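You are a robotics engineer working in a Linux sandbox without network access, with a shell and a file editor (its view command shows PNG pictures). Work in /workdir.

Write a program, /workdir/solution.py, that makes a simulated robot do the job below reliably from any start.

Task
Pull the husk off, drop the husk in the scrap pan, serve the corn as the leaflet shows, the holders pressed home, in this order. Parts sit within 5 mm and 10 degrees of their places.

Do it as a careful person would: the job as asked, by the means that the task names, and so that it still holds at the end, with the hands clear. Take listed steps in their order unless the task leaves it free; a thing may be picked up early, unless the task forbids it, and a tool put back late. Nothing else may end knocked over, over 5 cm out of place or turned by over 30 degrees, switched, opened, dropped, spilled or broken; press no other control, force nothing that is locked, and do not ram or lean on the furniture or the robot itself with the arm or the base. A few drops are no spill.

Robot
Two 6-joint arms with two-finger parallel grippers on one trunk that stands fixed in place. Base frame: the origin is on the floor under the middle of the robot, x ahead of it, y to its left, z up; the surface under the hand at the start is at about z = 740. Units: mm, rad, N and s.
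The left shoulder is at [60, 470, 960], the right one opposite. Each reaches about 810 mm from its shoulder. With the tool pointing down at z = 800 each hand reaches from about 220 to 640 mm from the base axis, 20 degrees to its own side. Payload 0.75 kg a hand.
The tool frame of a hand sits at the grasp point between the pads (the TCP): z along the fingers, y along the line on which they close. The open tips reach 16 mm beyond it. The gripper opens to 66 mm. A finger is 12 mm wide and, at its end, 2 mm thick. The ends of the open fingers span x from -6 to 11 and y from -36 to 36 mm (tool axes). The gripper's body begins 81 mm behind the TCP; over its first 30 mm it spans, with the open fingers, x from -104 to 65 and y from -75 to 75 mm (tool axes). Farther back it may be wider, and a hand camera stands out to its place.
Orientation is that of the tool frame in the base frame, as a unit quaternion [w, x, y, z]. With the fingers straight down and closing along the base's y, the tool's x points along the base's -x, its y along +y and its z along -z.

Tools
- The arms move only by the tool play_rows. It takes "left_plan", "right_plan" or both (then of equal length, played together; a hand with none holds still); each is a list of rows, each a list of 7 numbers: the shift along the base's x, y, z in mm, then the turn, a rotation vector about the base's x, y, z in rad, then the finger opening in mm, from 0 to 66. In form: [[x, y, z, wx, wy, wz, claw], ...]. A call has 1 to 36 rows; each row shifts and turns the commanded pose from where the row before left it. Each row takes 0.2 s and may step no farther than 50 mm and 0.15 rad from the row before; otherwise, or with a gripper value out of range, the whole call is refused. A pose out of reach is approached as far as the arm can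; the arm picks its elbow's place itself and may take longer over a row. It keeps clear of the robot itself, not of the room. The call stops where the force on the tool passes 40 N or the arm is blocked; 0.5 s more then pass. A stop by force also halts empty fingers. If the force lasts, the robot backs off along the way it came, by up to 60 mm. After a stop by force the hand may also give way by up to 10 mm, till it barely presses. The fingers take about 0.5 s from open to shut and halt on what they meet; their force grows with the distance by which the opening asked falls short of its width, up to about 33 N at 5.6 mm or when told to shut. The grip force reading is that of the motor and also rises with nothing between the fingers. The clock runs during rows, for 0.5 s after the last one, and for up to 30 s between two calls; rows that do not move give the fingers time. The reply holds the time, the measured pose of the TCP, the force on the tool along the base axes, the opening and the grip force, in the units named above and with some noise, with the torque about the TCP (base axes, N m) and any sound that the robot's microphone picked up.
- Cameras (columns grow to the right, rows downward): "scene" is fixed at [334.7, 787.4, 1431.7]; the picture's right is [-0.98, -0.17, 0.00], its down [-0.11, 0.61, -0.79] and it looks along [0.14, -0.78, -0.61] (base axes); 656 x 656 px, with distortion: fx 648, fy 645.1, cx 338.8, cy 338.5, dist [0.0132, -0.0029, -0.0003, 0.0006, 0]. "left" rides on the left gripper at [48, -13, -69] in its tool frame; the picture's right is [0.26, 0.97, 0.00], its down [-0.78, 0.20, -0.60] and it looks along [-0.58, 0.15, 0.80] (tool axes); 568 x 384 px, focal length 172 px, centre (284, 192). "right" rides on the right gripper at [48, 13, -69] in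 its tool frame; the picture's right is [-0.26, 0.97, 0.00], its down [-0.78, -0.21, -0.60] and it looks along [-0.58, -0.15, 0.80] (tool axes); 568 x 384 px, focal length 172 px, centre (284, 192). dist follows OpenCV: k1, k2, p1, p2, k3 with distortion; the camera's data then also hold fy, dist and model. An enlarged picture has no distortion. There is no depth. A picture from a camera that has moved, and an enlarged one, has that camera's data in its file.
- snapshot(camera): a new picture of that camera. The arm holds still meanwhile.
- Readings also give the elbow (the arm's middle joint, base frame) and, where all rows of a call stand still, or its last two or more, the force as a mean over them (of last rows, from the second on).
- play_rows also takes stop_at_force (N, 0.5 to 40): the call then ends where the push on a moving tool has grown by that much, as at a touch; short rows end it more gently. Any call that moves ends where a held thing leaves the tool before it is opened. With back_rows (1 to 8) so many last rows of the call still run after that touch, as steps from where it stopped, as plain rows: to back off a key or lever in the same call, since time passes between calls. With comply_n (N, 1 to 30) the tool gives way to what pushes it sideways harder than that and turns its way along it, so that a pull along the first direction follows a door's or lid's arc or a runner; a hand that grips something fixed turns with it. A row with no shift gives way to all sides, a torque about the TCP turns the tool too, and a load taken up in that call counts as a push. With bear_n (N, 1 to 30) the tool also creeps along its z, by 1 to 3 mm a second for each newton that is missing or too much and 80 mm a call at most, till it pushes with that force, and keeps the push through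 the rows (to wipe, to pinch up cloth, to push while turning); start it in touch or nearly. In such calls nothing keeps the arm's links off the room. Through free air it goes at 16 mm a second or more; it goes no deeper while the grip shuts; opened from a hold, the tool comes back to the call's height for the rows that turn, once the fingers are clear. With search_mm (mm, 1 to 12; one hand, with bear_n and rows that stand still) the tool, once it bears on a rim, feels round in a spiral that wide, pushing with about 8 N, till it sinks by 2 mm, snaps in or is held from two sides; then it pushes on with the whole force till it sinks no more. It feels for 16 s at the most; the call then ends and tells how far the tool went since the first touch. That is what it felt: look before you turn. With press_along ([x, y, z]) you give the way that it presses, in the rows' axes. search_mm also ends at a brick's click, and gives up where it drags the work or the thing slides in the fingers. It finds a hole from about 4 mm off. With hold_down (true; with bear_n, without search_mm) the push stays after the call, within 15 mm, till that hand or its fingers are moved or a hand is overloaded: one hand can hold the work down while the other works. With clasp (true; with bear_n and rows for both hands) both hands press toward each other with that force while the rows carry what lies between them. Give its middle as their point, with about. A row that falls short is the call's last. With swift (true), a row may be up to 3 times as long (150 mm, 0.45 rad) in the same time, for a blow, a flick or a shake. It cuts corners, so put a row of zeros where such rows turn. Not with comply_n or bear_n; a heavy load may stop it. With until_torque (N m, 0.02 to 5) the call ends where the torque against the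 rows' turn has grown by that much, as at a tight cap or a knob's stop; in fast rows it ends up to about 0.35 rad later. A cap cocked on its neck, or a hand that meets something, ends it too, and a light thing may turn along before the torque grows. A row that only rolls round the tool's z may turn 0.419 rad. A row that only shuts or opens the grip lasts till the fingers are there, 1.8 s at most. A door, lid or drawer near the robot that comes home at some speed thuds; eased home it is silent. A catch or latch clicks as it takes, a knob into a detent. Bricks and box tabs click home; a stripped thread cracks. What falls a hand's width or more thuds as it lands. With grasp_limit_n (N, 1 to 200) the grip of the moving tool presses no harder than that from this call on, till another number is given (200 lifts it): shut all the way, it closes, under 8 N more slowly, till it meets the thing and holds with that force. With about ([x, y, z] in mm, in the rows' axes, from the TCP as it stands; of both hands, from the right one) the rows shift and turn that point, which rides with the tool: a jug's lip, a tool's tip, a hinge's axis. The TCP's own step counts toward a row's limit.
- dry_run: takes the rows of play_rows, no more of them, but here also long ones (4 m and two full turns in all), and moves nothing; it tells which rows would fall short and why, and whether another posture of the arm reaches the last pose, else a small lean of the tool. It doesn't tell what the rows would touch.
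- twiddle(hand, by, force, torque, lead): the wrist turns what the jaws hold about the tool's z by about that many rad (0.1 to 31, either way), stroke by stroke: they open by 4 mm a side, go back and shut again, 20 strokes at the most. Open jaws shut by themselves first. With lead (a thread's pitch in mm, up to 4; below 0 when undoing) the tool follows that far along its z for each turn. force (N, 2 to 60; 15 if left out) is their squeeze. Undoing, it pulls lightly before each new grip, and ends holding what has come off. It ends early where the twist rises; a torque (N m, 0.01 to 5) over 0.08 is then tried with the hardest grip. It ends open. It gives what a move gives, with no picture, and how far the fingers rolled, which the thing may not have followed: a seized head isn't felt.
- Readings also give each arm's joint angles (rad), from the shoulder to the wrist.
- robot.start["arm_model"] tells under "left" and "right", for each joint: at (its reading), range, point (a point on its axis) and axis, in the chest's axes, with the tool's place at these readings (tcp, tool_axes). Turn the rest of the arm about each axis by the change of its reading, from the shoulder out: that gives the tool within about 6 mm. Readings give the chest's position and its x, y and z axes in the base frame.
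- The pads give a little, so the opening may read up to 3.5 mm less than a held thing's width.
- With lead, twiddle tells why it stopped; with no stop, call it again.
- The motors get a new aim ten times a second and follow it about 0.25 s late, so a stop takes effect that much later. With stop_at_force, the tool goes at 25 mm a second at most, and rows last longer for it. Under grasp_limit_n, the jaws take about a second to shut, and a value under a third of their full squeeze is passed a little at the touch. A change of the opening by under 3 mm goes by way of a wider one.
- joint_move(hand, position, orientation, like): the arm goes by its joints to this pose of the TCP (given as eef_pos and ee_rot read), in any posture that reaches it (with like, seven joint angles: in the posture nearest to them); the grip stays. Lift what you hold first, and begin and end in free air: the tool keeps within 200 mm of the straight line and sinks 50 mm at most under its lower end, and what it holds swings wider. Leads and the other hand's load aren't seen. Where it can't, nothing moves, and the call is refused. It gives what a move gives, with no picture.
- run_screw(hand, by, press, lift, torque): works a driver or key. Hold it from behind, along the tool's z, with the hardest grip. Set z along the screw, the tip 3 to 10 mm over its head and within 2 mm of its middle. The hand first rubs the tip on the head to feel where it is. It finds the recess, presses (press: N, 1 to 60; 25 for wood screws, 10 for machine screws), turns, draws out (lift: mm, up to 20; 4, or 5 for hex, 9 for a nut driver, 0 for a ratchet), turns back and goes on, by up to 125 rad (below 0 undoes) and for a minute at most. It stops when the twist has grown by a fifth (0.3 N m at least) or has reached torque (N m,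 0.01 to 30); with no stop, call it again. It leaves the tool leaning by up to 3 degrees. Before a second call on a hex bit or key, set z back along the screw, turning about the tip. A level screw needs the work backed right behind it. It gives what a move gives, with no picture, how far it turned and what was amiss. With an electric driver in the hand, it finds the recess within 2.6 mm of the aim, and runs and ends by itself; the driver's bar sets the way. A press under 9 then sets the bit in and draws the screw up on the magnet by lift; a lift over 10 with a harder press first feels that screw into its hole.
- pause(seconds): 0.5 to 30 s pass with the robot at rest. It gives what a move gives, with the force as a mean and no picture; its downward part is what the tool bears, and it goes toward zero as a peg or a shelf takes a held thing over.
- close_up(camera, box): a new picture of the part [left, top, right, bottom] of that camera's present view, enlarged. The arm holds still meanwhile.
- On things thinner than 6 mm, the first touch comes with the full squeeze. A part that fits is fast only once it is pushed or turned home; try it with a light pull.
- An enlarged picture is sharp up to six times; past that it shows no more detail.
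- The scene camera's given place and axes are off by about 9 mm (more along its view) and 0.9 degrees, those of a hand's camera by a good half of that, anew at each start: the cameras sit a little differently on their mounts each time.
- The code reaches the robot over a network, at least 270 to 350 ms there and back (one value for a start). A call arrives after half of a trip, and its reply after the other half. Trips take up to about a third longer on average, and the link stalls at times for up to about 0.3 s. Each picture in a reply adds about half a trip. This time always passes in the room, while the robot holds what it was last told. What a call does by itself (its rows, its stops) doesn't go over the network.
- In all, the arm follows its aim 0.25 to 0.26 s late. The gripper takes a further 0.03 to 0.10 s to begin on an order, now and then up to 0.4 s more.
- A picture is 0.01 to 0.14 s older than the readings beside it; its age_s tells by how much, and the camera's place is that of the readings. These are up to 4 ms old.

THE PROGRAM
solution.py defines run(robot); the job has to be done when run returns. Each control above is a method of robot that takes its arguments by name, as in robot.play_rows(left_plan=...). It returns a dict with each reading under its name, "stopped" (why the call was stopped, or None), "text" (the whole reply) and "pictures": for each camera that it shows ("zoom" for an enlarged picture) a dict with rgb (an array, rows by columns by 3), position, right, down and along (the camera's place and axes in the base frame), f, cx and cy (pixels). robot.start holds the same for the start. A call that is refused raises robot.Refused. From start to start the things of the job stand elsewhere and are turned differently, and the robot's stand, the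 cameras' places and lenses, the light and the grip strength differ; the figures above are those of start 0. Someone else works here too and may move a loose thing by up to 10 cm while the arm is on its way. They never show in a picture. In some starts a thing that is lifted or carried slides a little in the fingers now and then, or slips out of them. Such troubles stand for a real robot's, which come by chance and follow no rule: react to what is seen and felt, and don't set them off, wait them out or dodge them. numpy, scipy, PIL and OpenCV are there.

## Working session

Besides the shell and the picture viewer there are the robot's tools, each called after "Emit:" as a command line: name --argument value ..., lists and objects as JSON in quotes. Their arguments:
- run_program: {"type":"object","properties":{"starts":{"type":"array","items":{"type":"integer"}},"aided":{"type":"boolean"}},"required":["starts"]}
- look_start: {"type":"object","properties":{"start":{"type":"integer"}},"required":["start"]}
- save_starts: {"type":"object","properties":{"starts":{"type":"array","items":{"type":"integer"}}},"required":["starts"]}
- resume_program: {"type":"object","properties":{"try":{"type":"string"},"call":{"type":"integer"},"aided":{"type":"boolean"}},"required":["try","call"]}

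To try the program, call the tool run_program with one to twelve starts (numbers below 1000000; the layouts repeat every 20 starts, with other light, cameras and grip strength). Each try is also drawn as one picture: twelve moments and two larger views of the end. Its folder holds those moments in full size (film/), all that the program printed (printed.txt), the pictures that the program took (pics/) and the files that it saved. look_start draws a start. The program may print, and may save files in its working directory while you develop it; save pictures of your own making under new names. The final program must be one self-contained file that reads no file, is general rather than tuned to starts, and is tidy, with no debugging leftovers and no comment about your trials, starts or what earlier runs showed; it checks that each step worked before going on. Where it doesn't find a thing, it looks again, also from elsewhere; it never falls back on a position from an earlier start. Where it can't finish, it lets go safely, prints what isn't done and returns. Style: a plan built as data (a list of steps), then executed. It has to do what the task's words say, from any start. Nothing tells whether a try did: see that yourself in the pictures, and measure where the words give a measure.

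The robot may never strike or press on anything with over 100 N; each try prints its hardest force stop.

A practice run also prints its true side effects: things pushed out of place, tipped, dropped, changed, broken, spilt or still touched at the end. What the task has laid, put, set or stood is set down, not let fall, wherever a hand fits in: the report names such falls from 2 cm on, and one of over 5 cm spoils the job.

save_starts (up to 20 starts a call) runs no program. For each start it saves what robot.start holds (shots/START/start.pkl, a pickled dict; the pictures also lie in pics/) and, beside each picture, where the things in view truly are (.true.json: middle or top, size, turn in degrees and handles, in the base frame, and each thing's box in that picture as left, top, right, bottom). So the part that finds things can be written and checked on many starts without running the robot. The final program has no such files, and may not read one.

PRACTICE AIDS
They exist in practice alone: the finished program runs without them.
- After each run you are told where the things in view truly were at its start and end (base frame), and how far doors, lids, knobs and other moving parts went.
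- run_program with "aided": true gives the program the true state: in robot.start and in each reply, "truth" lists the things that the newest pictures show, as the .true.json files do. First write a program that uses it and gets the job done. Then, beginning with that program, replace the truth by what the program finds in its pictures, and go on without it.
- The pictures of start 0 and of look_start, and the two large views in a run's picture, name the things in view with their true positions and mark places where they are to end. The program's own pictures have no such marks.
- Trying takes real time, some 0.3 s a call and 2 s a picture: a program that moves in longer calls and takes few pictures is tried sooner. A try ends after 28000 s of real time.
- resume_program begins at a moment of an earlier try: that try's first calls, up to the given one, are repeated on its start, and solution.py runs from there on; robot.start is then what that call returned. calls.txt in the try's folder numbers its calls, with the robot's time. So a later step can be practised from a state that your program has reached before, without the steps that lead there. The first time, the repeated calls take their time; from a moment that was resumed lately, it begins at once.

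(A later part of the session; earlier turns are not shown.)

```bash
cd /workdir; ls; wc -l src/*.py; cat dev/mk.sh; cat dev/r1.py; cat dev/dbg.py; cat src/y_plan.py
```

```text
__pycache__
dev
pics
runs
shots
solution.py
src
start0
   157 src/a_geom.py
   308 src/b_arm.py
   245 src/c_view.py
   149 src/d_server.py
   267 src/e_things.py
   120 src/f_scene.py
    54 src/g_grips.py
    69 src/m_survey.py
   421 src/n_handle.py
   103 src/p_husk.py
   245 src/q_serve.py
   287 src/r_holders.py
    79 src/y_plan.py
  2504 total
#!/bin/bash
cd /workdir; cat src/[a-y]_*.py dev/dbg.py "$@" > solution.py; python3 -m py_compile solution.py && wc -l solution.py
def run(robot):
    rig, scene, index = open_job(robot)
    failures = [0] * len(PLAN)
    while index < len(PLAN) and failures[index] < DEV_TRIES:
        name, action, *arguments = PLAN[index]
        mark(rig, scene, index); log('=====', name)
        try: trouble = attempt(action, rig, scene, *arguments)
        except Exception as e:
            log(traceback.format_exc()); say('CRASH', name, repr(e)[:150]); return
        if trouble is None:
            index += 1; continue
        say('TROUBLE', name[:24], trouble); failures[index] += 1
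        index -= isinstance(trouble, Setback)
        attempt(recover, rig, scene)
    say('done' if index == len(PLAN) else 'GAVE UP')
DEV_TRIES = 4


# ---- development harness
import pickle, time, traceback, inspect
np.set_printoptions(precision=1, suppress=True, linewidth=250)
G = {}
def stamp(): return f"[{G['rig'].reply['clock'] if 'rig' in G and hasattr(G['rig'],'reply') else 0:.0f}s #{G.get('calls',0)}]"
def log(*a): open('log.txt', 'a').write(' '.join(map(str, (stamp(),) + a)).replace('np.float64', '').replace('np.float32', '') + '\n')
def say(*a): log(*a); print(stamp(), *a)
class Tap:
    def __init__(s, r): s.r = r; s.start = r.start; s.Refused = r.Refused; G['truth'] = r.start.get('truth')
    def __getattr__(s, n):
        def f(**k):
            out = getattr(s.r, n)(**k); G['calls'] = G.get('calls', 0) + 1
            if out.get('truth'): G['truth'] = out['truth']
            if out.get('stopped'): log('STOPPED', n, out['stopped'])
            t = out.get('text', '')
            for line in t.splitlines():
                if any(w in line.lower() for w in ('heard', 'short')): log('TEXT', line[:200])
            return out
        return f
_look = Rig.look
def look(rig, arm=None, box=None, tag=None):
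    v = _look(rig, arm, box); n = G['pic'] = G.get('pic', 0) + 1
    tag = tag or [f.function for f in inspect.stack()[1:5] if f.function not in ('look_closely', 'lookouts')][0]
    name = f"v{n:03d}_{arm.side if arm else 'scene'}_{tag}"
    cv2.imwrite(name + '.png', v.rgb[:, :, ::-1]); sc = G['scene']
    d = dict(f=v.f, centre=v.centre, p=v.pose.p, R=v.pose.R, truth=G.get('truth'), side=arm and arm.side, call=G.get('calls'),
             arms={a.side: dict(reading=a.reading, offset=a.offset, mp=a.mount.p, mR=a.mount.R, width=a.width, gains=a.gains, kind=a.thing and a.thing.kind.name, held=a.thing and (a.held.p, a.held.R)) for a in rig.arms},
             server=sc.server and (sc.server.p, sc.server.R), things=[(t.kind.name, t.pose.p, t.pose.R, t.placed) for t in sc.things])
    pickle.dump(d, open(name + '.pkl', 'wb')); v.name = name
    return v
Rig.look = look
_play = Rig.play
def play(rig, commands, hold=0):
    pre = {a: (a.command.copy(), a.reading.copy()) for a in commands}
    try: _play(rig, commands, hold)
    finally:
        with open('moves.pkl', 'ab') as f:
            for a, qs in commands.items(): pickle.dump(dict(side=a.side, c0=pre[a][0], r0=pre[a][1], cs=qs, r1=a.reading.copy(), way=a.way.copy(), offset=a.offset, bound=a.bound, thing=a.thing and a.thing.kind.name, by=[x.function for x in inspect.stack()[1:4]], call=G.get('calls'), force=a.force), f)
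Rig.play = play
KINDS = {k.name: k for k in (HOLDER, COB, HUSK, CROCK, EAR)}
def freeze(o, memo):
    if isinstance(o, Kind): return ('K', o.name)
    if isinstance(o, (Pose, Thing, Scene, Arm)):
        if id(o) not in memo: memo[id(o)] = None; memo[id(o)] = (type(o).__name__, {k: freeze(v, memo) for k, v in vars(o).items() if k != 'lens'})
        return ('O', id(o))
    if isinstance(o, list): return ('L', [freeze(x, memo) for x in o])
    if isinstance(o, dict): return ('D', {k: freeze(x, memo) for k, x in o.items()})
    return ('V', o)
def thaw(f, memo, made):
    if f[0] == 'K': return KINDS[f[1]]
    if f[0] == 'L': return [thaw(x, memo, made) for x in f[1]]
    if f[0] == 'V': return f[1]
    if f[0] == 'D': return {k: thaw(x, memo, made) for k, x in f[1].items()}
    if f[1] not in made:
        c, d = memo[f[1]]; c = globals()[c]; made[f[1]] = o = c.__new__(c); vars(o).update({k: thaw(v, memo, made) for k, v in d.items()})
    return made[f[1]]
def mark(rig, scene, i):
    memo = {}; top = freeze([scene, rig.left, rig.right], memo); pickle.dump((top, memo, i, G.get('pic', 0)), open(f"state{G.get('calls', 0)}.pkl", 'wb'))
def find_state(robot):
    import glob, re; best_ = []
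    for lg in glob.glob('/workdir/runs/*/log.txt'):
        for t, c in re.findall(r'\[(\d+)s #(\d+)\] =====', open(lg).read()):
            f = lg[:-7] + f'state{c}.pkl'
            if abs(int(t) - robot.start['clock']) > 5: continue
            try: memo = pickle.load(open(f, 'rb'))[1]
            except Exception: continue
            ps = [memo[d['read_pose'][1]][1]['p'][1] for c_, d in memo.values() if c_ == 'Arm']
            best_.append((round(max(np.abs(p - robot.start[s + '_eef_pos']).max() for p, s in zip(ps, ('left', 'right'))), 3), -int(f.split('/')[-2][:3]), f))
    d, _, f = min(best_); print('from', f, d); return f.split('/')[-2], int(f.split('state')[-1][:-4])
def open_job(robot):
    tap = Tap(robot); first = 0
    if robot.start['clock'] > 0:
        RESUME = find_state(robot); top, memo, first, G['pic'] = pickle.load(open(f'/workdir/runs/{RESUME[0]}/state{RESUME[1]}.pkl', 'rb')); scene, L, R = thaw(top, memo, {}); G['calls'] = RESUME[1]
        rig = Rig.__new__(Rig); rig.robot, rig.left, rig.right, rig.arms, rig.snaps, rig.reply = tap, L, R, (L, R), 0, robot.start
        old = pickle.load(open('/workdir/shots/0/start.pkl', 'rb'))
        for a in rig.arms: a.lens = View(old['pictures'][a.side]); vars(a).setdefault("gains", np.ones(3))
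        for k, v in vars(Scene()).items(): vars(scene).setdefault(k, v)
    else:
        rig, scene = Rig(tap), Scene()
    G['rig'], G['scene'] = rig, scene
    return rig, scene, first


# ---------------------------------------------------------------- the plan

def get_ready(rig, scene):
    for arm in rig.arms:
        rig.sync(arm, inverse(arm.side, PARKED[arm.side]))
    scene.server = scene.server_found = calibrate(rig)


def clear_hands(rig, scene):
    for arm in rig.arms:
        rig.park(arm)


PLAN = [("measure the arms against the server", get_ready),
        ("find the pan and the holders", survey_right),
        ("find the cobs", survey_left),
        ("pull the husk off", pull_husk),
        ("drop the husk in the scrap pan", drop_husk),
        ("make room round the server", make_room),
        *[step for number in range(4) for step in
          ((f"lay cob {number + 1} in its groove", lay_cob, number),
           (f"press the holders of cob {number + 1} home", fit_holders, number))],
        ("set the butter crock in the ring", set_crock),
        ("take the hands clear", clear_hands)]
TRIES = 8      # for each step


def recover(rig, scene):
    """Takes stock after a step has failed: notes what has slipped, lets go of what is fast, and lifts the hands."""
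    rig.note(rig.robot.pause(seconds=0.5))
    for arm in rig.arms:
        if slipped(arm):
            thing, arm.thing, arm.bound = arm.thing, None, False
            if thing is not rig.other(arm).thing:
                thing.pose = arm.pose * arm.held
                scene.lost.append(thing)
            rig.grip(arm, LET_GO[thing.kind])
    for arm in rig.arms:
        if arm.bound:
            let_go(rig, scene, arm, up=55)
        elif not arm.thing and arm.claw < 20:
            rig.grip(arm, 26)
        if arm.lowest(arm.pose) < SAFE_Z - 10:
            rig.move(arm, arm.raised(arm.pose), speed=90, free=False)


def attempt(action, *arguments):
    """Carries an action out, and returns what went wrong, if anything."""
    rig = arguments[0]
    try:
        action(*arguments)
    except (Trouble, rig.robot.Refused) as trouble:
        log(traceback.format_exc())
        return trouble
    return None


def run(robot):
    rig, scene = Rig(robot), Scene()
    failures, index = [0] * len(PLAN), 0
    while index < len(PLAN) and failures[index] < TRIES:
        name, action, *arguments = PLAN[index]
        trouble = attempt(action, rig, scene, *arguments)
        if trouble is None:
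            index += 1
            continue
        print(f"Trouble at '{name}': {trouble}")
        failures[index] += 1
        index -= isinstance(trouble, Setback)
        attempt(recover, rig, scene)
    if index < len(PLAN):
        for arm in rig.arms:
            attempt(empty_hand, rig, scene, arm)
        attempt(clear_hands, rig, scene)
        print("Not done: " + "; ".join(name for name, *_ in PLAN[index:-1]))
    else:
        print("Done.")
```

```bash
cd /workdir; cat src/a_geom.py src/b_arm.py
```

```text
import copy
import itertools

import cv2
import numpy as np
from scipy.optimize import least_squares, lsq_linear
from scipy.spatial.transform import Rotation

DEG = np.pi / 180
TABLE = 740.0
UP = np.array([0.0, 0.0, 1.0])


class Trouble(Exception):
    """A step did not work out."""


class Setback(Trouble):
    """What the step before did has come undone."""


# ---------------------------------------------------------------- geometry

def vec(*values):
    return np.array(values, float)


def unit(v):
    return v / (np.linalg.norm(v, axis=-1, keepdims=True) + 1e-12)


def turn(w):
    return cv2.Rodrigues(np.asarray(w, float))[0]


def rot_y(a):
    c, s = np.cos(a), np.sin(a)
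    return np.array([[c, 0, s], [0, 1, 0], [-s, 0, c]])


def rot_z(a):
    c, s = np.cos(a), np.sin(a)
    return np.array([[c, -s, 0], [s, c, 0], [0, 0, 1]])


def rotvec(R):
    return Rotation.from_matrix(R).as_rotvec()


def level(heading):
    """The level unit vector with this heading."""
    return vec(np.cos(heading), np.sin(heading), 0)


def heading_of(v):
    return np.arctan2(v[1], v[0])


def wrap(a):
    return (a + np.pi) % (2 * np.pi) - np.pi


class Pose:
    """A rigid frame: origin p, axes in the columns of R."""

    def __init__(self, p, R):
        self.p, self.R = np.asarray(p, float), R

    def __mul__(self, other):
        return Pose(self.p + self.R @ other.p, self.R @ other.R)

    def inverse(self):
        return Pose(-self.R.T @ self.p, self.R.T)

    def outer(self, points):
        return np.asarray(points) @ self.R.T + self.p

    def inner(self, points):
        return (np.asarray(points) - self.p) @ self.R

    def shifted(self, d):
        return Pose(self.p + d, self.R)

    def nudged(self, x):
        """Shifted by x[:3] and turned about its own origin by x[3:6]."""
        return Pose(self.p + x[:3], turn(x[3:6]) @ self.R)

    def towards(self, other, t):
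        return self.nudged(t * np.r_[other.p - self.p, rotvec(other.R @ self.R.T)])


def tool_axes(heading, lean, bank=0.0, camera_up=True):
    """Fingers lean from straight down toward a heading and are banked about that heading."""
    R = rot_z(heading) @ turn([bank, 0, 0]) @ rot_y(-lean) @ np.diag([1.0, -1.0, -1.0])
    return R if camera_up else R @ rot_z(np.pi)


# ---------------------------------------------------------------- arm model

SHOULDER = {"left": vec(60, 470, 960), "right": vec(60, -470, 960)}
MIRROR = {"left": vec(-1, 1, 1, -1, 1, -1), "right": np.ones(6)}
UPPER_ARM, FOREARM, HAND = vec(59.55, 0, 300), 300.0, 199.7
JOINT_LOW = vec(-3.05, -1.81, 0.035, -3.05, -1.83, -3.05)
JOINT_HIGH = vec(3.05, 1.22, 3.10, 3.05, 2.19, 3.05)


def arm_frames(side, q):
    """Elbow, wrist and the frames along the arm at joint angles q."""
    q = q * MIRROR[side]
    waist = rot_z(q[0])
    elbow = SHOULDER[side] + waist @ rot_y(q[1]) @ UPPER_ARM
    forearm = waist @ rot_y(q[1] + q[2]) @ rot_z(q[3])
    wrist = elbow + forearm[:, 2] * FOREARM
    R = forearm @ rot_y(q[4]) @ rot_z(q[5])
    return waist, elbow, forearm, wrist, Pose(wrist + R[:, 2] * HAND, R)


def forward(side, q):
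    return arm_frames(side, q)[-1]


def inverse(side, pose):
    """Joint angles for a tool pose (elbow up, wrist bent down), or None beyond the reach."""
    w = pose.p - pose.R[:, 2] * HAND - SHOULDER[side]
    d, upper = np.linalg.norm(w), np.linalg.norm(UPPER_ARM)
    if not 100 < d < upper + FOREARM:
        return None
    crank = np.arctan2(UPPER_ARM[0], UPPER_ARM[2])
    first = np.arctan2(np.hypot(w[0], w[1]), w[2]) - np.arccos(
        (upper ** 2 + d ** 2 - FOREARM ** 2) / (2 * upper * d))
    bend = np.pi - np.arccos((upper ** 2 + FOREARM ** 2 - d ** 2) / (2 * upper * FOREARM))
    M = (rot_z(heading_of(w)) @ rot_y(first + bend)).T @ pose.R
    return MIRROR[side] * vec(heading_of(w), first - crank, bend + crank, np.arctan2(M[1, 2], M[0, 2]),
                              np.arccos(np.clip(M[2, 2], -1, 1)), np.arctan2(M[2, 1], -M[2, 0]))


def joint_torques(side, q, force=None, at=None, load=0.0):
    """Torques (N m) on the joints from a force at a point, or else from gravity with a load (kg) in the hand."""
    waist, elbow, forearm, wrist, tool = arm_frames(side, q)
    shoulder = SHOULDER[side]
    axes = np.array([UP, waist[:, 1], waist[:, 1], forearm[:, 2], forearm[:, 1], tool.R[:, 2]])
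    pivots = np.array([shoulder, shoulder, elbow, wrist, wrist, wrist])
    if force is not None:
        pushes = [(force, at, 6)]
    else:
        masses = [(0.8, shoulder + 0.7 * (elbow - shoulder), 2), (0.75, elbow + 0.6 * (wrist - elbow), 3),
                  (0.95, tool.outer([-8, 0, -115]), 6), (load, tool.p, 6)]
        pushes = [(-9.81 * mass * UP, point, joints) for mass, point, joints in masses]
    torques = sum((np.cross(point - pivots, f) * axes).sum(1) * (np.arange(6) < joints)
                  for f, point, joints in pushes)
    return torques * MIRROR[side] / 1000


def jacobian(side, q):
    """How the TCP moves with the joints, in mm per rad."""
    at = forward(side, q).p
    return 1000 * np.array([joint_torques(side, q, way, at) for way in np.eye(3)])


# ---------------------------------------------------------------- arm control

SAG = vec(0, 2.75, 2.0, 22, 22, 22) / 1000        # rad per N m of gravity
SLACK = vec(5.5, 3.5, 8, 2.0, 1.8, 5.0) / 1000    # rad by which a joint trails its command
SLACK_PER_TORQUE = vec(0, 1.23, 0, 0, 0, 0) / 1000
JOINT_READINGS = [0, 1, 3, 4, 5, 6]
HAND_CORNERS = np.array([(x, s * y, z) for s in (-1, 1) for x, y, z in
                         [(3, 36, 16), (65, 35, -78), (-102, 25, -96), (-111, 25, -117), (25, 75, -81),
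                          (-25, 75, -81), (45, 45, -210), (-45, 45, -210)]])
WRIST_OVER_TRUNK = ([150, 204, 205], [900, 866, 0])      # at these x, the robot keeps its wrists above these z
HEEL, TRUNK_CORNER = vec(-104, 0, -100), (208, 835)      # it keeps this point of a hand beyond this x or this z
SAFE_Z = TABLE + 105      # nothing within reach on the table is as high
INWARD = {"left": -1, "right": 1}      # the way along y in which each hand faces the other
PARKED = {side: Pose(vec(340, -330 * way, 950), tool_axes(way * 90 * DEG, 10 * DEG)) for side, way in INWARD.items()}


class Arm:
    """One arm: its calibration, its readings, and commands that allow for sag and friction."""

    def __init__(self, side, reply):
        self.side = side
        self.offset = np.zeros(6)      # true joint angles less their readings
        self.drift = np.zeros(6)       # what sag and friction do beyond their model
        self.way = np.zeros(6)         # the way in which each joint last moved
        self.thing = self.held = None  # what the hand holds, and its pose in the tool's frame
        self.bound = False             # what it holds is fast to something else
        self.rise = 0.6                # mm above a hole at which its spikes go in
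        self.gains = np.ones(3)        # for the red, green and blue of its camera
        self.astray = True             # the robot's command is not known exactly
        self.read(reply)
        self.claw = min(66.0, self.width)
        self.command = self.aim = self.reading.copy()      # what the robot is told, and where that should lead
        self.trim = np.zeros(3)        # the shift by which errors have been made up for since the last long move
        self.lens = View(reply["pictures"][side])
        self.mount = self.given_mount = self.read_pose.inverse() * self.lens.pose

    def read(self, reply):
        w, x, y, z = reply[self.side + "_ee_rot"]
        self.read_pose = Pose(reply[self.side + "_eef_pos"], Rotation.from_quat([x, y, z, w]).as_matrix())
        self.reading = np.array(reply[self.side + "_joint angles"])[JOINT_READINGS]
        self.width = reply[self.side + "_gripper_width"]
        self.force = np.array(reply[self.side + "_contact_force"])
        # The reading of the TCP is finer than those of the joints.
        J, rest = jacobian(self.side, self.reading), self.read_pose.p - forward(self.side, self.reading).p
        self.reading += J.T @ np.linalg.solve(J @ J.T + 80 ** 2 * np.eye(3), rest)

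    @property
    def q(self):
        return self.reading + self.offset

    @property
    def pose(self):
        """Where the tool truly is."""
        return forward(self.side, self.q)

    def solve(self, pose, margin=0.05):
        """True joint angles for a pose, or None if it is not well within reach."""
        q = inverse(self.side, pose)
        if q is None or q[4] < 0.15 or q[2] < 0.37 + margin:
            return None
        read = q - self.offset
        x, _, z = arm_frames(self.side, read)[3]
        if z < np.interp(x, *WRIST_OVER_TRUNK) or np.all(pose.outer(HEEL)[[0, 2]] < TRUNK_CORNER):
            return None
        return q if np.all(read > JOINT_LOW + margin) and np.all(read < JOINT_HIGH - margin) else None

    def spare(self, pose):
        """How much farther out than a pose the hand can reach, up to 30 mm; below 0 if it falls short."""
        outward = unit((pose.p - SHOULDER[self.side]) * [1, 1, 0])
        return next((mm for mm in range(30, -30, -2) if self.solve(pose.shifted(mm * outward)) is not None), -30)

    def line(self, *poses, start=None):
        """Joint path that takes the tool in straight lines through these poses."""
        path = [self.q if start is None else start]
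        for pose in poses:
            first = forward(self.side, path[-1])
            span = np.linalg.norm(pose.p - first.p) / 12 + np.linalg.norm(rotvec(pose.R @ first.R.T)) / 0.06
            for t in np.linspace(0, 1, int(span) + 2)[1:]:
                q = inverse(self.side, first.towards(pose, t))
                if q is None or np.abs(q - path[-1]).max() > 1.0:
                    raise Trouble(f"the {self.side} hand cannot follow a line to {pose.p.round()}")
                path.append(q)
        return path

    def lowest(self, pose):
        cargo = [self.held.outer(self.thing.kind.points)] if self.thing else []
        return pose.outer(np.vstack([HAND_CORNERS, *cargo]))[:, 2].min()

    def raised(self, pose, floor=SAFE_Z):
        """The pose lifted until the hand clears the floor, and drawn in if it must be."""
        pose = pose.shifted(UP * max(0, floor - self.lowest(pose)))
        inward = unit((SHOULDER[self.side] - pose.p) * [1, 1, 0])
        for mm in range(0, 100, 4):
            if self.solve(pose.shifted(mm * inward), 0.02) is not None:
                return pose.shifted(mm * inward)
        raise Trouble(f"the {self.side} hand cannot pass over {pose.p.round()}")

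    def route(self, pose, floor=SAFE_Z):
        """Joint path to a pose: straight up, over everything on the table, and straight down."""
        if self.solve(pose, 0.02) is None:
            raise Trouble(f"the {self.side} hand cannot reach {pose.p.round()}")
        path = self.line(self.raised(self.pose, floor))
        first, last = path[-1], inverse(self.side, self.raised(pose, floor))
        for q in np.linspace(first, last, int(np.abs(last - first).max() / 0.1) + 2)[1:]:
            path.append(inverse(self.side, self.raised(forward(self.side, q), floor)))
        return path + self.line(pose, start=last)[1:]

    def lag(self, q, way):
        """How far the command must lie beyond joint angles q while the joints move in these ways."""
        torque = joint_torques(self.side, q, load=self.thing.kind.mass if self.thing else 0)
        return -SAG * torque + way * (SLACK + SLACK_PER_TORQUE * np.abs(torque))

    def timed(self, path, speed):
        """Resamples a joint path into one point a row, easing in and out."""
        dense = [path[0]]
        for q in path[1:]:
            dense += list(np.linspace(dense[-1], q, int(np.abs(q - dense[-1]).max() / 0.05) + 2)[1:])
        poses = [forward(self.side, q) for q in dense]
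        steps = [max(np.linalg.norm(b.p - a.p) / (speed / 5), np.linalg.norm(rotvec(b.R @ a.R.T)) / 0.115,
                     np.abs(qb - qa).max() / 0.16, 1e-6)
                 for a, b, qa, qb in zip(poses, poses[1:], dense, dense[1:])]
        rows = np.r_[0, np.cumsum(steps)]
        count = int(np.ceil(rows[-1] + 1.8))
        pace = np.minimum(np.minimum(0.55 * np.arange(1, count + 1), 0.3 * np.arange(count, 0, -1)), 1)
        return [np.array([np.interp(t, rows, column) for column in np.array(dense).T])
                for t in np.cumsum(pace) / pace.sum() * rows[-1]]

    def commands(self, points):
        """The commanded joint angles that make the arm pass through these true ones."""
        out = []
        for before, q in zip([self.q] + points, points):
            self.way = np.where(np.abs(q - before) > 2e-4, np.sign(q - before), self.way)
            out.append(q - self.offset + self.drift + self.lag(q, self.way))
        self.aim, self.trim = points[-1], np.zeros(3)
        return out

    def step(self, change):
        """The command that moves the joints by a small change, across their slack if they turn back."""
        way = np.where(np.abs(change) > 3e-4, np.sign(change), self.way)
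        command = self.command + change + self.lag(self.q, way) - self.lag(self.q, self.way)
        self.way = way
        return command

    def amended(self, change, shift):
        """Adds a small shift of the tool to a change of the joints.

        The wrist, which has little slack, does most of it; the other joints turn back only if they must."""
        J = jacobian(self.side, self.q)
        roll = 100 * vec(0, 0, 0, np.cos(self.q[4]), 0, 1)
        costs, wanted = np.vstack([J, roll, np.diag([100, 100, 100, 10, 10, 3])]), np.r_[shift, np.zeros(7)]
        way = np.where(np.abs(change) > 3e-4, np.sign(change), self.way) * [1, 1, 1, 0, 0, 0]
        more = lsq_linear(costs, wanted, (np.where(way > 0, -change, -1), np.where(way < 0, -change, 1)), "bvls").x
        if np.linalg.norm(J @ more - shift) > 0.2 + 0.4 * np.linalg.norm(shift):
            more = np.linalg.lstsq(costs, wanted, rcond=None)[0]
        return change + more

    @property
    def error(self):
        """How far the tool, or what it holds, is from where it should be."""
        point = self.held.p if self.thing else np.zeros(3)
        return self.pose.outer(point) - forward(self.side, self.aim).outer(point)

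    def steer(self, pose, pressing=np.zeros(3)):
        """The command for a short step to a pose. It makes up for the error, except in the way that it presses.

        A small error is made up for only in part, since the joints stick and then slip."""
        aim = inverse(self.side, pose)
        if aim is None:
            raise Trouble(f"the {self.side} hand cannot reach {pose.p.round()}")
        error = self.error - (self.error @ pressing) * pressing
        trim = np.clip(self.trim - 0.8 * error + 0.5 * np.clip(error, -1.2, 1.2), -7, 7)
        change = self.amended(aim - self.aim, trim - self.trim)
        self.aim, self.trim = aim, trim
        return self.step(change)

    def learn(self, before):
        """After a move through free air: notes what the model missed in the joints that have moved."""
        missed = self.command - self.reading - self.lag(self.q, self.way)
        moved = (self.q - before) * self.way > 0.001
        self.drift = np.clip(np.where(moved, 0.3 * self.drift + 0.7 * missed, self.drift), -0.03, 0.03)

    def rows(self, commands):
        """Rows for play_rows that lead from the present command through these."""
        out = []
        for q in commands:
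            a, b = forward(self.side, self.command), forward(self.side, q)
            step = np.r_[b.p - a.p, rotvec(b.R @ a.R.T)]
            parts = int(max(np.linalg.norm(step[:3]) / 49, np.linalg.norm(step[3:]) / 0.148)) + 1
            out += [[*map(float, step / parts), float(self.claw)]] * parts
            self.command = q
        return out


class Rig:
    """The robot with both arms."""

    def __init__(self, robot):
        self.robot = robot
        self.left, self.right = Arm("left", robot.start), Arm("right", robot.start)
        self.arms = (self.left, self.right)
        self.snaps = 0      # how many have been heard

    def note(self, reply):
        for arm in self.arms:
            arm.read(reply)
        self.reply = reply
        self.snaps += reply["text"].count("snap")

    def sync(self, arm, q):
        """Moves by the joints to true angles q, after which the command is known exactly."""
        command = q - arm.offset + arm.lag(q, 0)
        pose = forward(arm.side, command)
        x, y, z, w = Rotation.from_matrix(pose.R).as_quat()
        self.note(self.robot.joint_move(hand=arm.side, position=pose.p.tolist(), orientation=[w, x, y, z],
                                        like=np.insert(command, 2, 0).tolist()))
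        arm.command, arm.aim, arm.way, arm.astray = command, q, np.zeros(6), False

    def play(self, commands, hold=0):
        """Plays the commands of one or both arms together; hold adds rows that stand still."""
        plans = {arm: arm.rows(qs) for arm, qs in commands.items()}
        length = max(len(rows) for rows in plans.values()) + hold
        for arm, rows in plans.items():
            rows += [[0.0] * 6 + [float(arm.claw)]] * (length - len(rows))
        for first in range(0, length, 36):
            self.note(self.robot.play_rows(**{arm.side + "_plan": rows[first:first + 36]
                                              for arm, rows in plans.items()}))
            if self.reply["stopped"] or "out of reach" in self.reply["text"]:
                for arm in plans:
                    arm.command, arm.astray = arm.reading + arm.drift + arm.lag(arm.q, 0), True
                raise Trouble(f"a move was cut short: {self.reply['stopped'] or 'out of reach'}")

    def ease(self, commands):
        """Takes one or both arms to commands that lie close by."""
        self.play({arm: [arm.command + (q - arm.command) * t for t in (0.5, 0.9, 1)] for arm, q in commands.items()})

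    def follow(self, paths, speed=170, free=True):
        """Takes one or both arms along joint paths; free tells that they touch nothing."""
        before = {arm: arm.q for arm in paths}
        points = {arm: arm.timed(path, speed) for arm, path in paths.items()}
        self.play({arm: arm.commands(qs) for arm, qs in points.items()})
        for arm, qs in points.items():
            if free:
                arm.learn(qs[-4] if len(qs) > 6 else before[arm])

    def move(self, arm, *poses, speed=170, free=True):
        self.follow({arm: arm.line(*poses)}, speed, free)

    def go(self, arm, pose, alone=True):
        """Takes a hand to a pose by way of free air; the other one gives way unless they work together."""
        if alone:
            self.give_way(arm, pose)
        if arm.astray:
            self.move(arm, arm.raised(arm.pose), speed=100, free=False)
            self.sync(arm, arm.q)
        self.follow({arm: arm.route(pose)}, 200)

    def give_way(self, arm, pose):
        """Parks the other hand if it is near a pose to which this one will go."""
        if (self.other(arm).pose.p[1] - pose.p[1]) * INWARD[arm.side] < 270:
            self.park(self.other(arm))

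    def park(self, arm):
        if np.linalg.norm(arm.pose.p - PARKED[arm.side].p) > 25:
            self.go(arm, PARKED[arm.side], alone=False)

    def other(self, arm):
        return self.left if arm is self.right else self.right

    def settle(self, arm, pose):
        """Corrects what friction has left of the error to a pose."""
        for within in (1.5, 1.5, 1.7, 2, 2.4, 2.8):
            if np.linalg.norm(arm.error) < within:
                break
            self.ease({arm: arm.steer(pose)})

    def grip(self, arm, width):
        """Opens or shuts the fingers and returns the opening."""
        arm.claw = width
        self.play({arm: []}, hold=1)
        return arm.width

    def look(self, arm=None, box=None):
        """A picture from a hand's camera (with its true pose) or from the scene camera."""
        name = arm.side if arm else "scene"
        if box is None:
            picture = self.robot.snapshot(camera=name)["pictures"][name]
        else:
            picture = self.robot.close_up(camera=name, box=[int(b) for b in box])["pictures"]["zoom"]
        view = View(picture)
        if arm:
            reading = inverse(arm.side, view.pose * arm.given_mount.inverse())
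            arm.reading = arm.reading if reading is None else reading
            view.arm, view.reading, view.width = arm, arm.reading, arm.width
            view.pose = arm.pose * arm.mount
            view.balance(arm.gains)
            if arm.thing:
                view.cargo = (arm.pose * arm.held).outer(arm.thing.kind.points)
        return view

    def look_closely(self, arm, points):
        """An enlarged picture of the place round these points."""
        pixels = arm.lens.pixel((arm.pose * arm.mount).inner(points))
        size = vec(arm.lens.breadth, arm.lens.height)
        half = size / 2 * np.clip((np.ptp(pixels, axis=0) / size).max(), 0.2, 1)
        middle = np.clip((pixels.min(0) + pixels.max(0)) / 2, half, size - half)
        return self.look(arm, np.r_[middle - half, middle + half])
```

```bash
cd /workdir; cat src/c_view.py src/d_server.py
```

```text
# ---------------------------------------------------------------- pictures

class View:
    """A picture with its camera. The camera's frame has x to the right, y down and z along the view."""

    def __init__(self, picture):
        self.rgb = np.ascontiguousarray(picture["rgb"])
        self.f, self.centre = picture["f"], vec(picture["cx"], picture["cy"])
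        self.height, self.breadth = self.rgb.shape[:2]
        if "dist" in picture:
            lens = np.array([[self.f, 0, self.centre[0] - 0.5], [0, picture["fy"], self.centre[1] - 0.5], [0, 0, 1]])
            ideal = lens.copy()
            ideal[1, 1] = self.f
            self.rgb = cv2.undistort(self.rgb, lens, np.array(picture["dist"], float), None, ideal)
        u, _, v = np.linalg.svd(np.stack([picture["right"], picture["down"], picture["along"]], 1))
        self.pose = Pose(picture["position"], u @ v)
        self.image = cv2.GaussianBlur(np.sqrt(self.rgb.astype(np.float32) / 255), (0, 0), 0.7)
        self.arm = self.cargo = None

    def balance(self, gains):
        """Takes out the colour cast; glare stays white."""
        glare = np.clip((self.image.min(-1, keepdims=True) - 0.85) / 0.12, 0, 1)
        self.image = (self.image * (gains + glare * (1 - gains))).astype(np.float32)

    def coarser(self, times):
        """The same view with pixels so many times as wide."""
        view = copy.copy(self)
        view.image = cv2.resize(self.image, None, fx=1 / times, fy=1 / times, interpolation=cv2.INTER_AREA)
        view.f, view.centre, (view.height, view.breadth) = self.f / times, self.centre / times, view.image.shape[:2]
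        return view

    def pixel(self, points):
        """Where points given in the camera's frame are seen."""
        return self.centre + self.f * points[..., :2] / np.maximum(points[..., 2:], 1e-3)

    def project(self, points):
        return self.pixel(self.pose.inner(points))

    def ray(self, pixels):
        flat = (np.asarray(pixels, float) - self.centre) / self.f
        return np.concatenate([flat, np.ones(flat.shape[:-1] + (1,))], -1)

    def on_plane(self, pixels, z):
        """The points at height z that are seen in these pixels."""
        d = self.ray(pixels) @ self.pose.R.T
        return self.pose.p + d * (z - self.pose.p[2]) / np.minimum(d[..., 2:], -1e-3)

    def shows(self, pixels, margin=2):
        return np.all((pixels > margin) & (pixels < vec(self.breadth, self.height) - margin), -1)

    def sample(self, image, pixels):
        at = (np.clip(pixels, -1e4, 1e4) - 0.5).astype(np.float32).reshape(len(pixels), -1, 2)
        values = cv2.remap(image, at[..., 0], at[..., 1], cv2.INTER_LINEAR, borderMode=cv2.BORDER_REPLICATE)
        return values.reshape(pixels.shape[:-1] + image.shape[2:])


def segment(a, b, count):
    """Edge samples (point, tangent) along a straight edge."""
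    a, b = vec(*a), vec(*b)
    t = (np.arange(count)[:, None] + 0.5) / count
    return np.hstack([a + (b - a) * t, np.tile(unit(b - a), (count, 1))])


def circle(centre, radius, count):
    """Edge samples along a circle about the z axis."""
    a = np.arange(count) * 2 * np.pi / count
    return np.hstack([centre + radius * np.stack([np.cos(a), np.sin(a), 0 * a], 1),
                      np.stack([-np.sin(a), np.cos(a), 0 * a], 1)])


def turned_part(*profile):
    """Corner points of a convex round part, from (z, radius) pairs."""
    return np.vstack([circle(vec(0, 0, z), radius, 32)[:, :3] for z, radius in profile])


def filled_in(profile):
    """The profile with a (z, radius) pair at least every 10 mm."""
    z, radius = np.array(sorted(profile)).T
    return [(at, np.interp(at, z, radius)) for at in np.union1d(z, np.arange(z[0], z[-1], 10))]


def silhouette(parts, camera, spacing, wanted=None):
    """Edge samples round the outline of a solid of convex parts, with the inside against their normals."""
    def flat(points):
        points = camera.inner(points)
        return points[:, :2] / np.maximum(points[:, 2:], 1.0)

    rings = [part[cv2.convexHull(flat(part).astype(np.float32), returnPoints=False)[::-1, 0]] for part in parts]
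    edges = []
    for ring in rings[:wanted]:
        steps = np.roll(ring, -1, 0) - ring
        way = np.r_[0, np.cumsum(np.linalg.norm(steps, axis=1))]
        at = np.arange(spacing / 2, way[-1], spacing)
        k = np.searchsorted(way, at) - 1
        points = ring[k] + unit(steps[k]) * (at - way[k])[:, None]
        free = np.ones(len(points), bool)
        for other in (flat(r) for r in rings if r is not ring):
            normals = unit(np.roll(other, -1, 0) - other)[:, ::-1] * [-1, 1]
            free &= (flat(points) @ normals.T - (other * normals).sum(1)).max(1) > 0.002
        edges.append(np.hstack([points, unit(steps[k])])[free])
    return np.vstack(edges)


def find_edges(view, edges, reach, response):
    """Looks across each edge sample (camera's frame) for the best edge within reach (pixels).

    Returns its pixel, the normal and its strength."""
    at = view.pixel(edges[:, :3])
    along = unit(view.pixel(edges[:, :3] + 0.5 * edges[:, 3:]) - at)
    normal = along[:, ::-1] * [-1, 1]
    span = int(np.ceil(np.max(reach))) + 2
    steps = np.arange(-span, span + 1)
    across = at[:, None] + normal[:, None] * steps[:, None]
    profile = sum(view.sample(view.image, across + along[:, None] * t) for t in (-1.5, 0, 1.5)) / 3
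    strength = response(profile) * view.shows(across[:, 1:-1])
    steps, reach = steps[1:-1], reach[:, None]
    peak = np.zeros(strength.shape, bool)
    peak[:, 1:-1] = (strength[:, 1:-1] >= strength[:, :-2]) & (strength[:, 1:-1] > strength[:, 2:])
    score = np.sqrt(np.maximum(strength, 0)) * peak * np.exp(-1.4 * (steps / reach) ** 2) * (np.abs(steps) <= reach)
    row, top = np.arange(len(edges)), np.clip(score.argmax(1), 1, len(steps) - 2)
    a, b, c = (strength[row, top + k] for k in (-1, 0, 1))
    shift = steps[top] + np.clip(0.5 * (a - c) / np.minimum(a - 2 * b + c, -1e-9), -0.5, 0.5)
    return at + normal * shift[:, None], normal, b * (score[row, top] > 0)


def colour_step(colour):
    """A response to edges that have this colour on their inner side."""
    def response(profile):
        c = colour(profile)
        return c[:, :-2] - c[:, 2:]
    return response


def gauss_newton(residuals, x):
    r = residuals(x)
    J = np.stack([(residuals(x + 1e-4 * e) - r) / 1e-4 for e in np.eye(len(x))], 1)
    return x - np.linalg.lstsq(J, r, rcond=None)[0]


class EdgeFit:
    """Fits a thing to the edges in a picture.

    camera(x) is the camera's pose in the thing's frame; each x is a priori 0 give or take 1. Each feature is a
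    pair: edges(camera) gives the samples that can be seen, and response rates the edges found across them.
    reaches are the search widths in mm, round by round. score counts the samples found, share is their part."""

    def __init__(self, view, camera, x, features, reaches, faint=0.015, noise=1.0):
        self.x = np.array(x, float)
        for mm in reaches:
            eye, found = camera(self.x), []
            for edges, response in features:
                samples = edges(eye)
                seen = np.hstack([eye.inner(samples[:, :3]), samples[:, 3:] @ eye.R])
                use = (seen[:, 2] > 15) & view.shows(view.pixel(seen[:, :3]), 3)
                if use.any():
                    reach = np.clip(mm * view.f / seen[use, 2], 2, 60)
                    found.append((samples[use, :3], reach, *find_edges(view, seen[use], reach, response)))
            if sum(len(f[0]) for f in found) < 6:
                self.share = self.score = 0.0
                return
            self.points, reach, self.at, self.normal, strength = map(np.concatenate, zip(*found))
            trust = np.clip((strength - faint) / (3.3 * faint), 0, 1)
            for _ in range(3):
                weight = np.sqrt(trust) / (1 + (self.misses(view, camera(self.x)) / (0.3 * reach)) ** 2) / noise
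                self.x = gauss_newton(lambda x: np.r_[weight * self.misses(view, camera(x)), x], self.x)
            miss = np.abs(self.misses(view, camera(self.x))) / reach
            self.good = (trust > 0.3) & (miss < 0.5)
            self.score = (trust * np.exp(-4 * miss ** 2)).sum()
            self.share = self.score / len(miss)

    def misses(self, view, eye):
        return ((view.pixel(eye.inner(self.points)) - self.at) * self.normal).sum(1)


def best(fits):
    return max(fits, key=lambda fit: fit.score, default=None)


# ---------------------------------------------------------------- the fingers in their own camera

TIP_Z, TIP_X = 16.0, (-2.4, 7.9)
GAP_PER_WIDTH = 1.037
FINGER_SECTIONS = np.array([(-58, -24, 29, 30), (-40, -22, 29, 28), (-32, -19, 17.5, 24), (TIP_Z, *TIP_X, 1.8)])


def finger_edges(width):
    edges = []
    for s in (-1, 1):
        y = s * width / 2 * GAP_PER_WIDTH
        back, front = vec(TIP_X[0], y, TIP_Z), vec(TIP_X[1], y + s * 1.74, TIP_Z)
        edges += [segment(back, (TIP_X[1], y, TIP_Z), 8),
                  segment(front, front + 22 * vec(0.199, s * 0.444, -1), 14),
                  segment(back, back + 22 * vec(-0.346, s * 0.094, -1), 14)]
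    return np.vstack(edges)


def behind_fingers(view, points, grow=1.0):
    """Tells which points (camera's frame) the camera's own fingers hide."""
    eye, points = view.arm.mount.p, view.arm.mount.outer(points)
    z = np.r_[np.arange(-57, TIP_Z, 1.5), TIP_Z + grow]
    t = (z - eye[2]) / np.maximum(points[:, 2:] - eye[2], 1e-3)
    x, y = (eye[k] + t * (points[:, k, None] - eye[k]) for k in (0, 1))
    back, front, thick = (np.interp(z, FINGER_SECTIONS[:, 0], FINGER_SECTIONS[:, k]) for k in (1, 2, 3))
    y = np.abs(y) - view.width / 2 * GAP_PER_WIDTH
    return np.any((t > 0) & (t < 1.03) & (x > back - grow) & (x < front + grow) & (y > -grow) & (y < thick + grow), 1)


def unhidden(view, edges):
    """Wraps edges(camera) so that it leaves out what the fingers hide."""
    def visible(eye):
        samples = edges(eye)
        return samples[~behind_fingers(view, eye.inner(samples[:, :3]))]
    return visible


def finger_mask(view):
    """Pixels in which the fingers, and what they hold, hide the table."""
    rows, columns = np.indices((view.height // 4, view.breadth // 4))
    rays = view.ray(4 * np.stack([columns, rows], -1).reshape(-1, 2) + 2)
    hidden = behind_fingers(view, 500 * rays).reshape(rows.shape).astype(np.uint8)
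    hidden = cv2.resize(hidden, (view.breadth, view.height), interpolation=cv2.INTER_NEAREST)
    if view.cargo is not None:
        cv2.fillConvexPoly(hidden, cv2.convexHull(np.clip(view.project(view.cargo), -5000, 5000).astype(np.int32)), 1)
    return hidden > 0


def calibrate_mount(view):
    """Finds where the camera sits from its picture of the open fingers before the server."""
    given, edges = view.arm.mount, finger_edges(view.width)
    spread = vec(8, 8, 10, 0.004, 0.004, 0.008)
    blue = cv2.GaussianBlur(view.image[..., 2], (0, 0), 2.5)
    slope = np.hypot(cv2.Sobel(blue, -1, 1, 0), cv2.Sobel(blue, -1, 0, 1)) * (cv2.erode(blue, np.ones((11, 11))) < 0.6)
    grid = np.stack(np.meshgrid(*[np.arange(-n, n + 1, 1.5) for n in (18, 15, 27)]), -1).reshape(-1, 3)
    pixels = view.pixel(given.inner(edges[None, :, :3] - grid[:, None]))
    scores = np.sqrt(view.sample(slope, pixels) * view.shows(pixels)).mean(1)

    def response(profile):
        b = profile[..., 2]
        return np.abs(b[:, 2:] - b[:, :-2]) * (np.minimum(b[:, 2:], b[:, :-2]) < 0.65)

    fit = best(EdgeFit(view, lambda x: given.nudged(x * spread), np.r_[grid[i], 0, 0, 0] / spread,
                       [(lambda eye: edges, response)], (3, 1.5, 0.7, 0.5), 0.03) for i in np.argsort(-scores)[:4])
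    return given.nudged(fit.x * spread) if fit.score > 0.6 * len(edges) else None


# ---------------------------------------------------------------- the server
# Its frame lies on the table under its middle; x points to the ring and y along the grooves.

GROOVES = -127.0 + 65 * np.arange(4)
GROOVE_TOP, GROOVE_FLOOR, GROOVE_END = 22.35, 10.8, 85.1      # half widths and half length
PLATE_Z, LIP_Z, RIB_Z = 8.2, 13.0, 18.0
PLATE_X, PLATE_Y, RIBS_END = 162.0, 91.7, 103.4
RING_X, RING_IN, RING_OUT, RING_Z = 134.2, 23.7, 27.8, 15.3


def server_edges():
    tops = np.r_[-PLATE_X, (GROOVES[:, None] + [-GROOVE_TOP, GROOVE_TOP]).ravel(), RIBS_END]
    at_lip = np.interp(LIP_Z, [PLATE_Z, RIB_Z], [GROOVE_FLOOR, GROOVE_TOP])
    edges = [segment((x, -83, RIB_Z), (x, 83, RIB_Z), 24) for x in tops]
    edges += [circle(vec(RING_X, 0, RING_Z), radius, 24) for radius in (RING_IN, RING_OUT)]
    for s in (-1, 1):
        end, side = s * GROOVE_END, s * PLATE_Y
        for x in GROOVES:
            edges += [segment((x + s * GROOVE_FLOOR, -81, PLATE_Z), (x + s * GROOVE_FLOOR, 81, PLATE_Z), 24),
                      segment((x - GROOVE_FLOOR, end, LIP_Z), (x + GROOVE_FLOOR, end, LIP_Z), 5)]
            edges += [segment((x + t * GROOVE_TOP, end, RIB_Z), (x + t * at_lip, end, LIP_Z), 2) for t in (-1, 1)]
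        edges += [segment((a + 1, end, RIB_Z), (b - 1, end, RIB_Z), 5) for a, b in tops.reshape(-1, 2)]
        edges += [segment((6 - PLATE_X, side, LIP_Z), (RIBS_END - 2, side, LIP_Z), 40),
                  segment((14 - PLATE_X, side, 0.5), (PLATE_X - 32, side, 0.5), 40),
                  segment((RIBS_END + 3, side, PLATE_Z), (PLATE_X - 32, side, PLATE_Z), 5),
                  segment((PLATE_X, s * 30, PLATE_Z), (PLATE_X, s * 60, PLATE_Z), 6)]
    return np.vstack(edges)


SERVER_EDGES = server_edges()


def server_height(x, y):
    off_groove = np.abs(x - GROOVES[np.clip(np.round((x - GROOVES[0]) / 65), 0, 3).astype(int)])
    plate = (np.abs(x) < PLATE_X) & (np.abs(y) < PLATE_Y)
    ribbed = plate & (x < RIBS_END)
    ribs = np.interp(off_groove, [GROOVE_FLOOR, GROOVE_TOP], [PLATE_Z, RIB_Z])
    height = np.where(ribbed, np.where(np.abs(y) < GROOVE_END, ribs, LIP_Z), plate * PLATE_Z)
    r = np.hypot(x - RING_X, y)
    return np.where((r > RING_IN) & (r < RING_OUT), RING_Z, height)


def server_feature(view, things):
    """The server's edges, less those that it, the fingers or these things (in its frame) hide; and their response."""
    def visible(eye):
        points = SERVER_EDGES[:, None, :3]
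        near, far = (points + unit(eye.p - points) * mm[:, None] for mm in (np.arange(1.5, 30, 1.5), np.arange(0, 100, 4)))
        clear = [near[..., 2] > server_height(near[..., 0], near[..., 1]) - 0.01] + [t.distance(far) > 2 for t in things]
        return SERVER_EDGES[np.hstack(clear).all(1)]

    return unhidden(view, visible), server_response


def blueness(c):
    return (c[..., 2] - c[..., 0]) / (c.sum(-1) + 0.3)


def server_response(profile):
    """Colour steps with the server's blue on one side, and no finger on the other."""
    wide = np.pad(profile, ((0, 0), (1, 1), (0, 0)), "edge")
    blue = blueness(wide)
    finger = (wide.mean(-1) < 0.5) & (np.abs(blue) < 0.035)
    fitting = (np.maximum(blue[:, :-4], blue[:, 4:]) > 0.02) & ~finger[:, :-4] & ~finger[:, 4:]
    return np.linalg.norm(profile[:, 2:] - profile[:, :-2], axis=-1) * fitting


def server_outline(view):
    """Rays (camera's frame) to where the server's blue borders on the table."""
    blue = blueness(view.image)
    mask = cv2.morphologyEx(((blue > 0) & ~finger_mask(view)).astype(np.uint8), cv2.MORPH_OPEN, np.ones((3, 3)))
    rows, columns = np.indices(mask.shape)
    ground = view.on_plane(np.stack([columns, rows], -1) + 0.5, TABLE + 10)
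    mask &= (np.abs(ground[..., 0] - 450) < 270) & (np.abs(ground[..., 1]) < 450)
    labels = cv2.connectedComponents(mask)[1]
    deep_blue = np.bincount(labels.ravel(), ((blue > 0.05) * mask).ravel())
    mask = (deep_blue > max(60, 0.2 * deep_blue.max()))[labels].astype(np.uint8)
    wood = cv2.dilate(((blue < -0.055) & (corn_yellow(view.image) < 0.07)).astype(np.uint8), np.ones((7, 7)))
    border = (mask - cv2.erode(mask, np.ones((3, 3)))) & wood
    return view.ray(np.argwhere(border)[::2, ::-1] + 0.5), ground[mask > 0]


def match_outline(rays, camera, x):
    """Adjusts x until the rays from camera(x) meet the server's outline."""
    def residuals(x):
        eye = camera(x)
        d = rays @ eye.R.T
        points = eye.p + d * ((PLATE_Z - eye.p[2]) / np.minimum(d[:, 2], -0.05))[:, None]
        radius = np.where(points[:, 0] > 0, 30, 5)
        out = np.abs(points[:, :2]) - [PLATE_X, PLATE_Y] + radius[:, None]
        return np.r_[(np.linalg.norm(np.maximum(out, 0), axis=1) + np.minimum(out.max(1), 0) - radius) / 3, 3 * x]

    for scale in (6, 2, 1):
        x = least_squares(residuals, x, loss="cauchy", f_scale=scale, max_nfev=30).x
    return x


def planar(x, y, yaw):
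    return Pose(vec(x, y, TABLE), rot_z(yaw))


def seek_server(view, guess=None, doubt=1.0, served=()):
    """Finds the server in a picture whose camera's pose is in some doubt. Returns the fit, or None."""
    rays, ground = server_outline(view)
    if len(rays) < 40:
        return None
    if guess is None:
        hull = cv2.convexHull(ground[:, :2].astype(np.float32))
        (x, y), (a, b), angle = cv2.minAreaRect(hull)
        yaw = (angle + (0 if a > b else 90) + 90) % 180 - 90
        guess = planar(x, y, yaw * DEG)
    spread = np.r_[40, 40, 0.2, doubt * vec(10, 10, 10, 0.05, 0.05, 0.05)]

    def camera(x):
        x = x * spread
        return (guess * Pose(vec(x[0], x[1], 0), rot_z(x[2]))).inverse() * view.pose.nudged(x[3:])

    x = match_outline(rays, camera, np.zeros(9))
    trials = [x + vec(dx, 0, 0, 0, 0, dz, 0, 0, 0) / spread for dx in (0, -7, 7) for dz in (0, -6 * doubt, 6 * doubt)]
    features = [server_feature(view, served)]
    rough = best(EdgeFit(view, camera, x, features, (5, 3, 2)) for x in trials)
    fit = EdgeFit(view, camera, rough.x, features, (2, 1.2))
    fit.server = guess * Pose(vec(*(fit.x * spread)[:2], 0), rot_z(fit.x[2] * spread[2]))
    return fit if fit.share > 0.4 and fit.score > 100 else None


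def adjust_arms(sightings, server):
    """The joint offsets, mount errors and server's pose that agree with all (view, fit) sightings of it.

    Also returns by how many pixels each sighting is missed."""
    arms = list(dict.fromkeys(view.arm for view, _ in sightings))
    spread = np.r_[vec(1.2, 1.2, 1.2, 2.5, 2.5, 2.5) * DEG, 0.7, 0.7, 0.7, 0.003, 0.003, 0.005]

    def unpack(x):
        return (server * Pose(vec(50 * x[0], 50 * x[1], 0), rot_z(0.2 * x[2])),
                {arm: x[3 + 12 * i:15 + 12 * i] * spread for i, arm in enumerate(arms)})

    def misses(x):
        place, errors = unpack(x)
        for view, fit in sightings:
            arm, error = view.arm, errors[view.arm]
            camera = place.inverse() * forward(arm.side, view.reading + error[:6]) * arm.mount.nudged(error[6:])
            yield fit.misses(view, camera)[fit.good]

    x = np.zeros(3 + 12 * len(arms))
    for _ in range(5):
        x = gauss_newton(lambda x: np.concatenate([3 * x, *misses(x)]), x)
    return *unpack(x), np.array([np.sqrt(np.mean(miss ** 2)) for miss in misses(x)])
```

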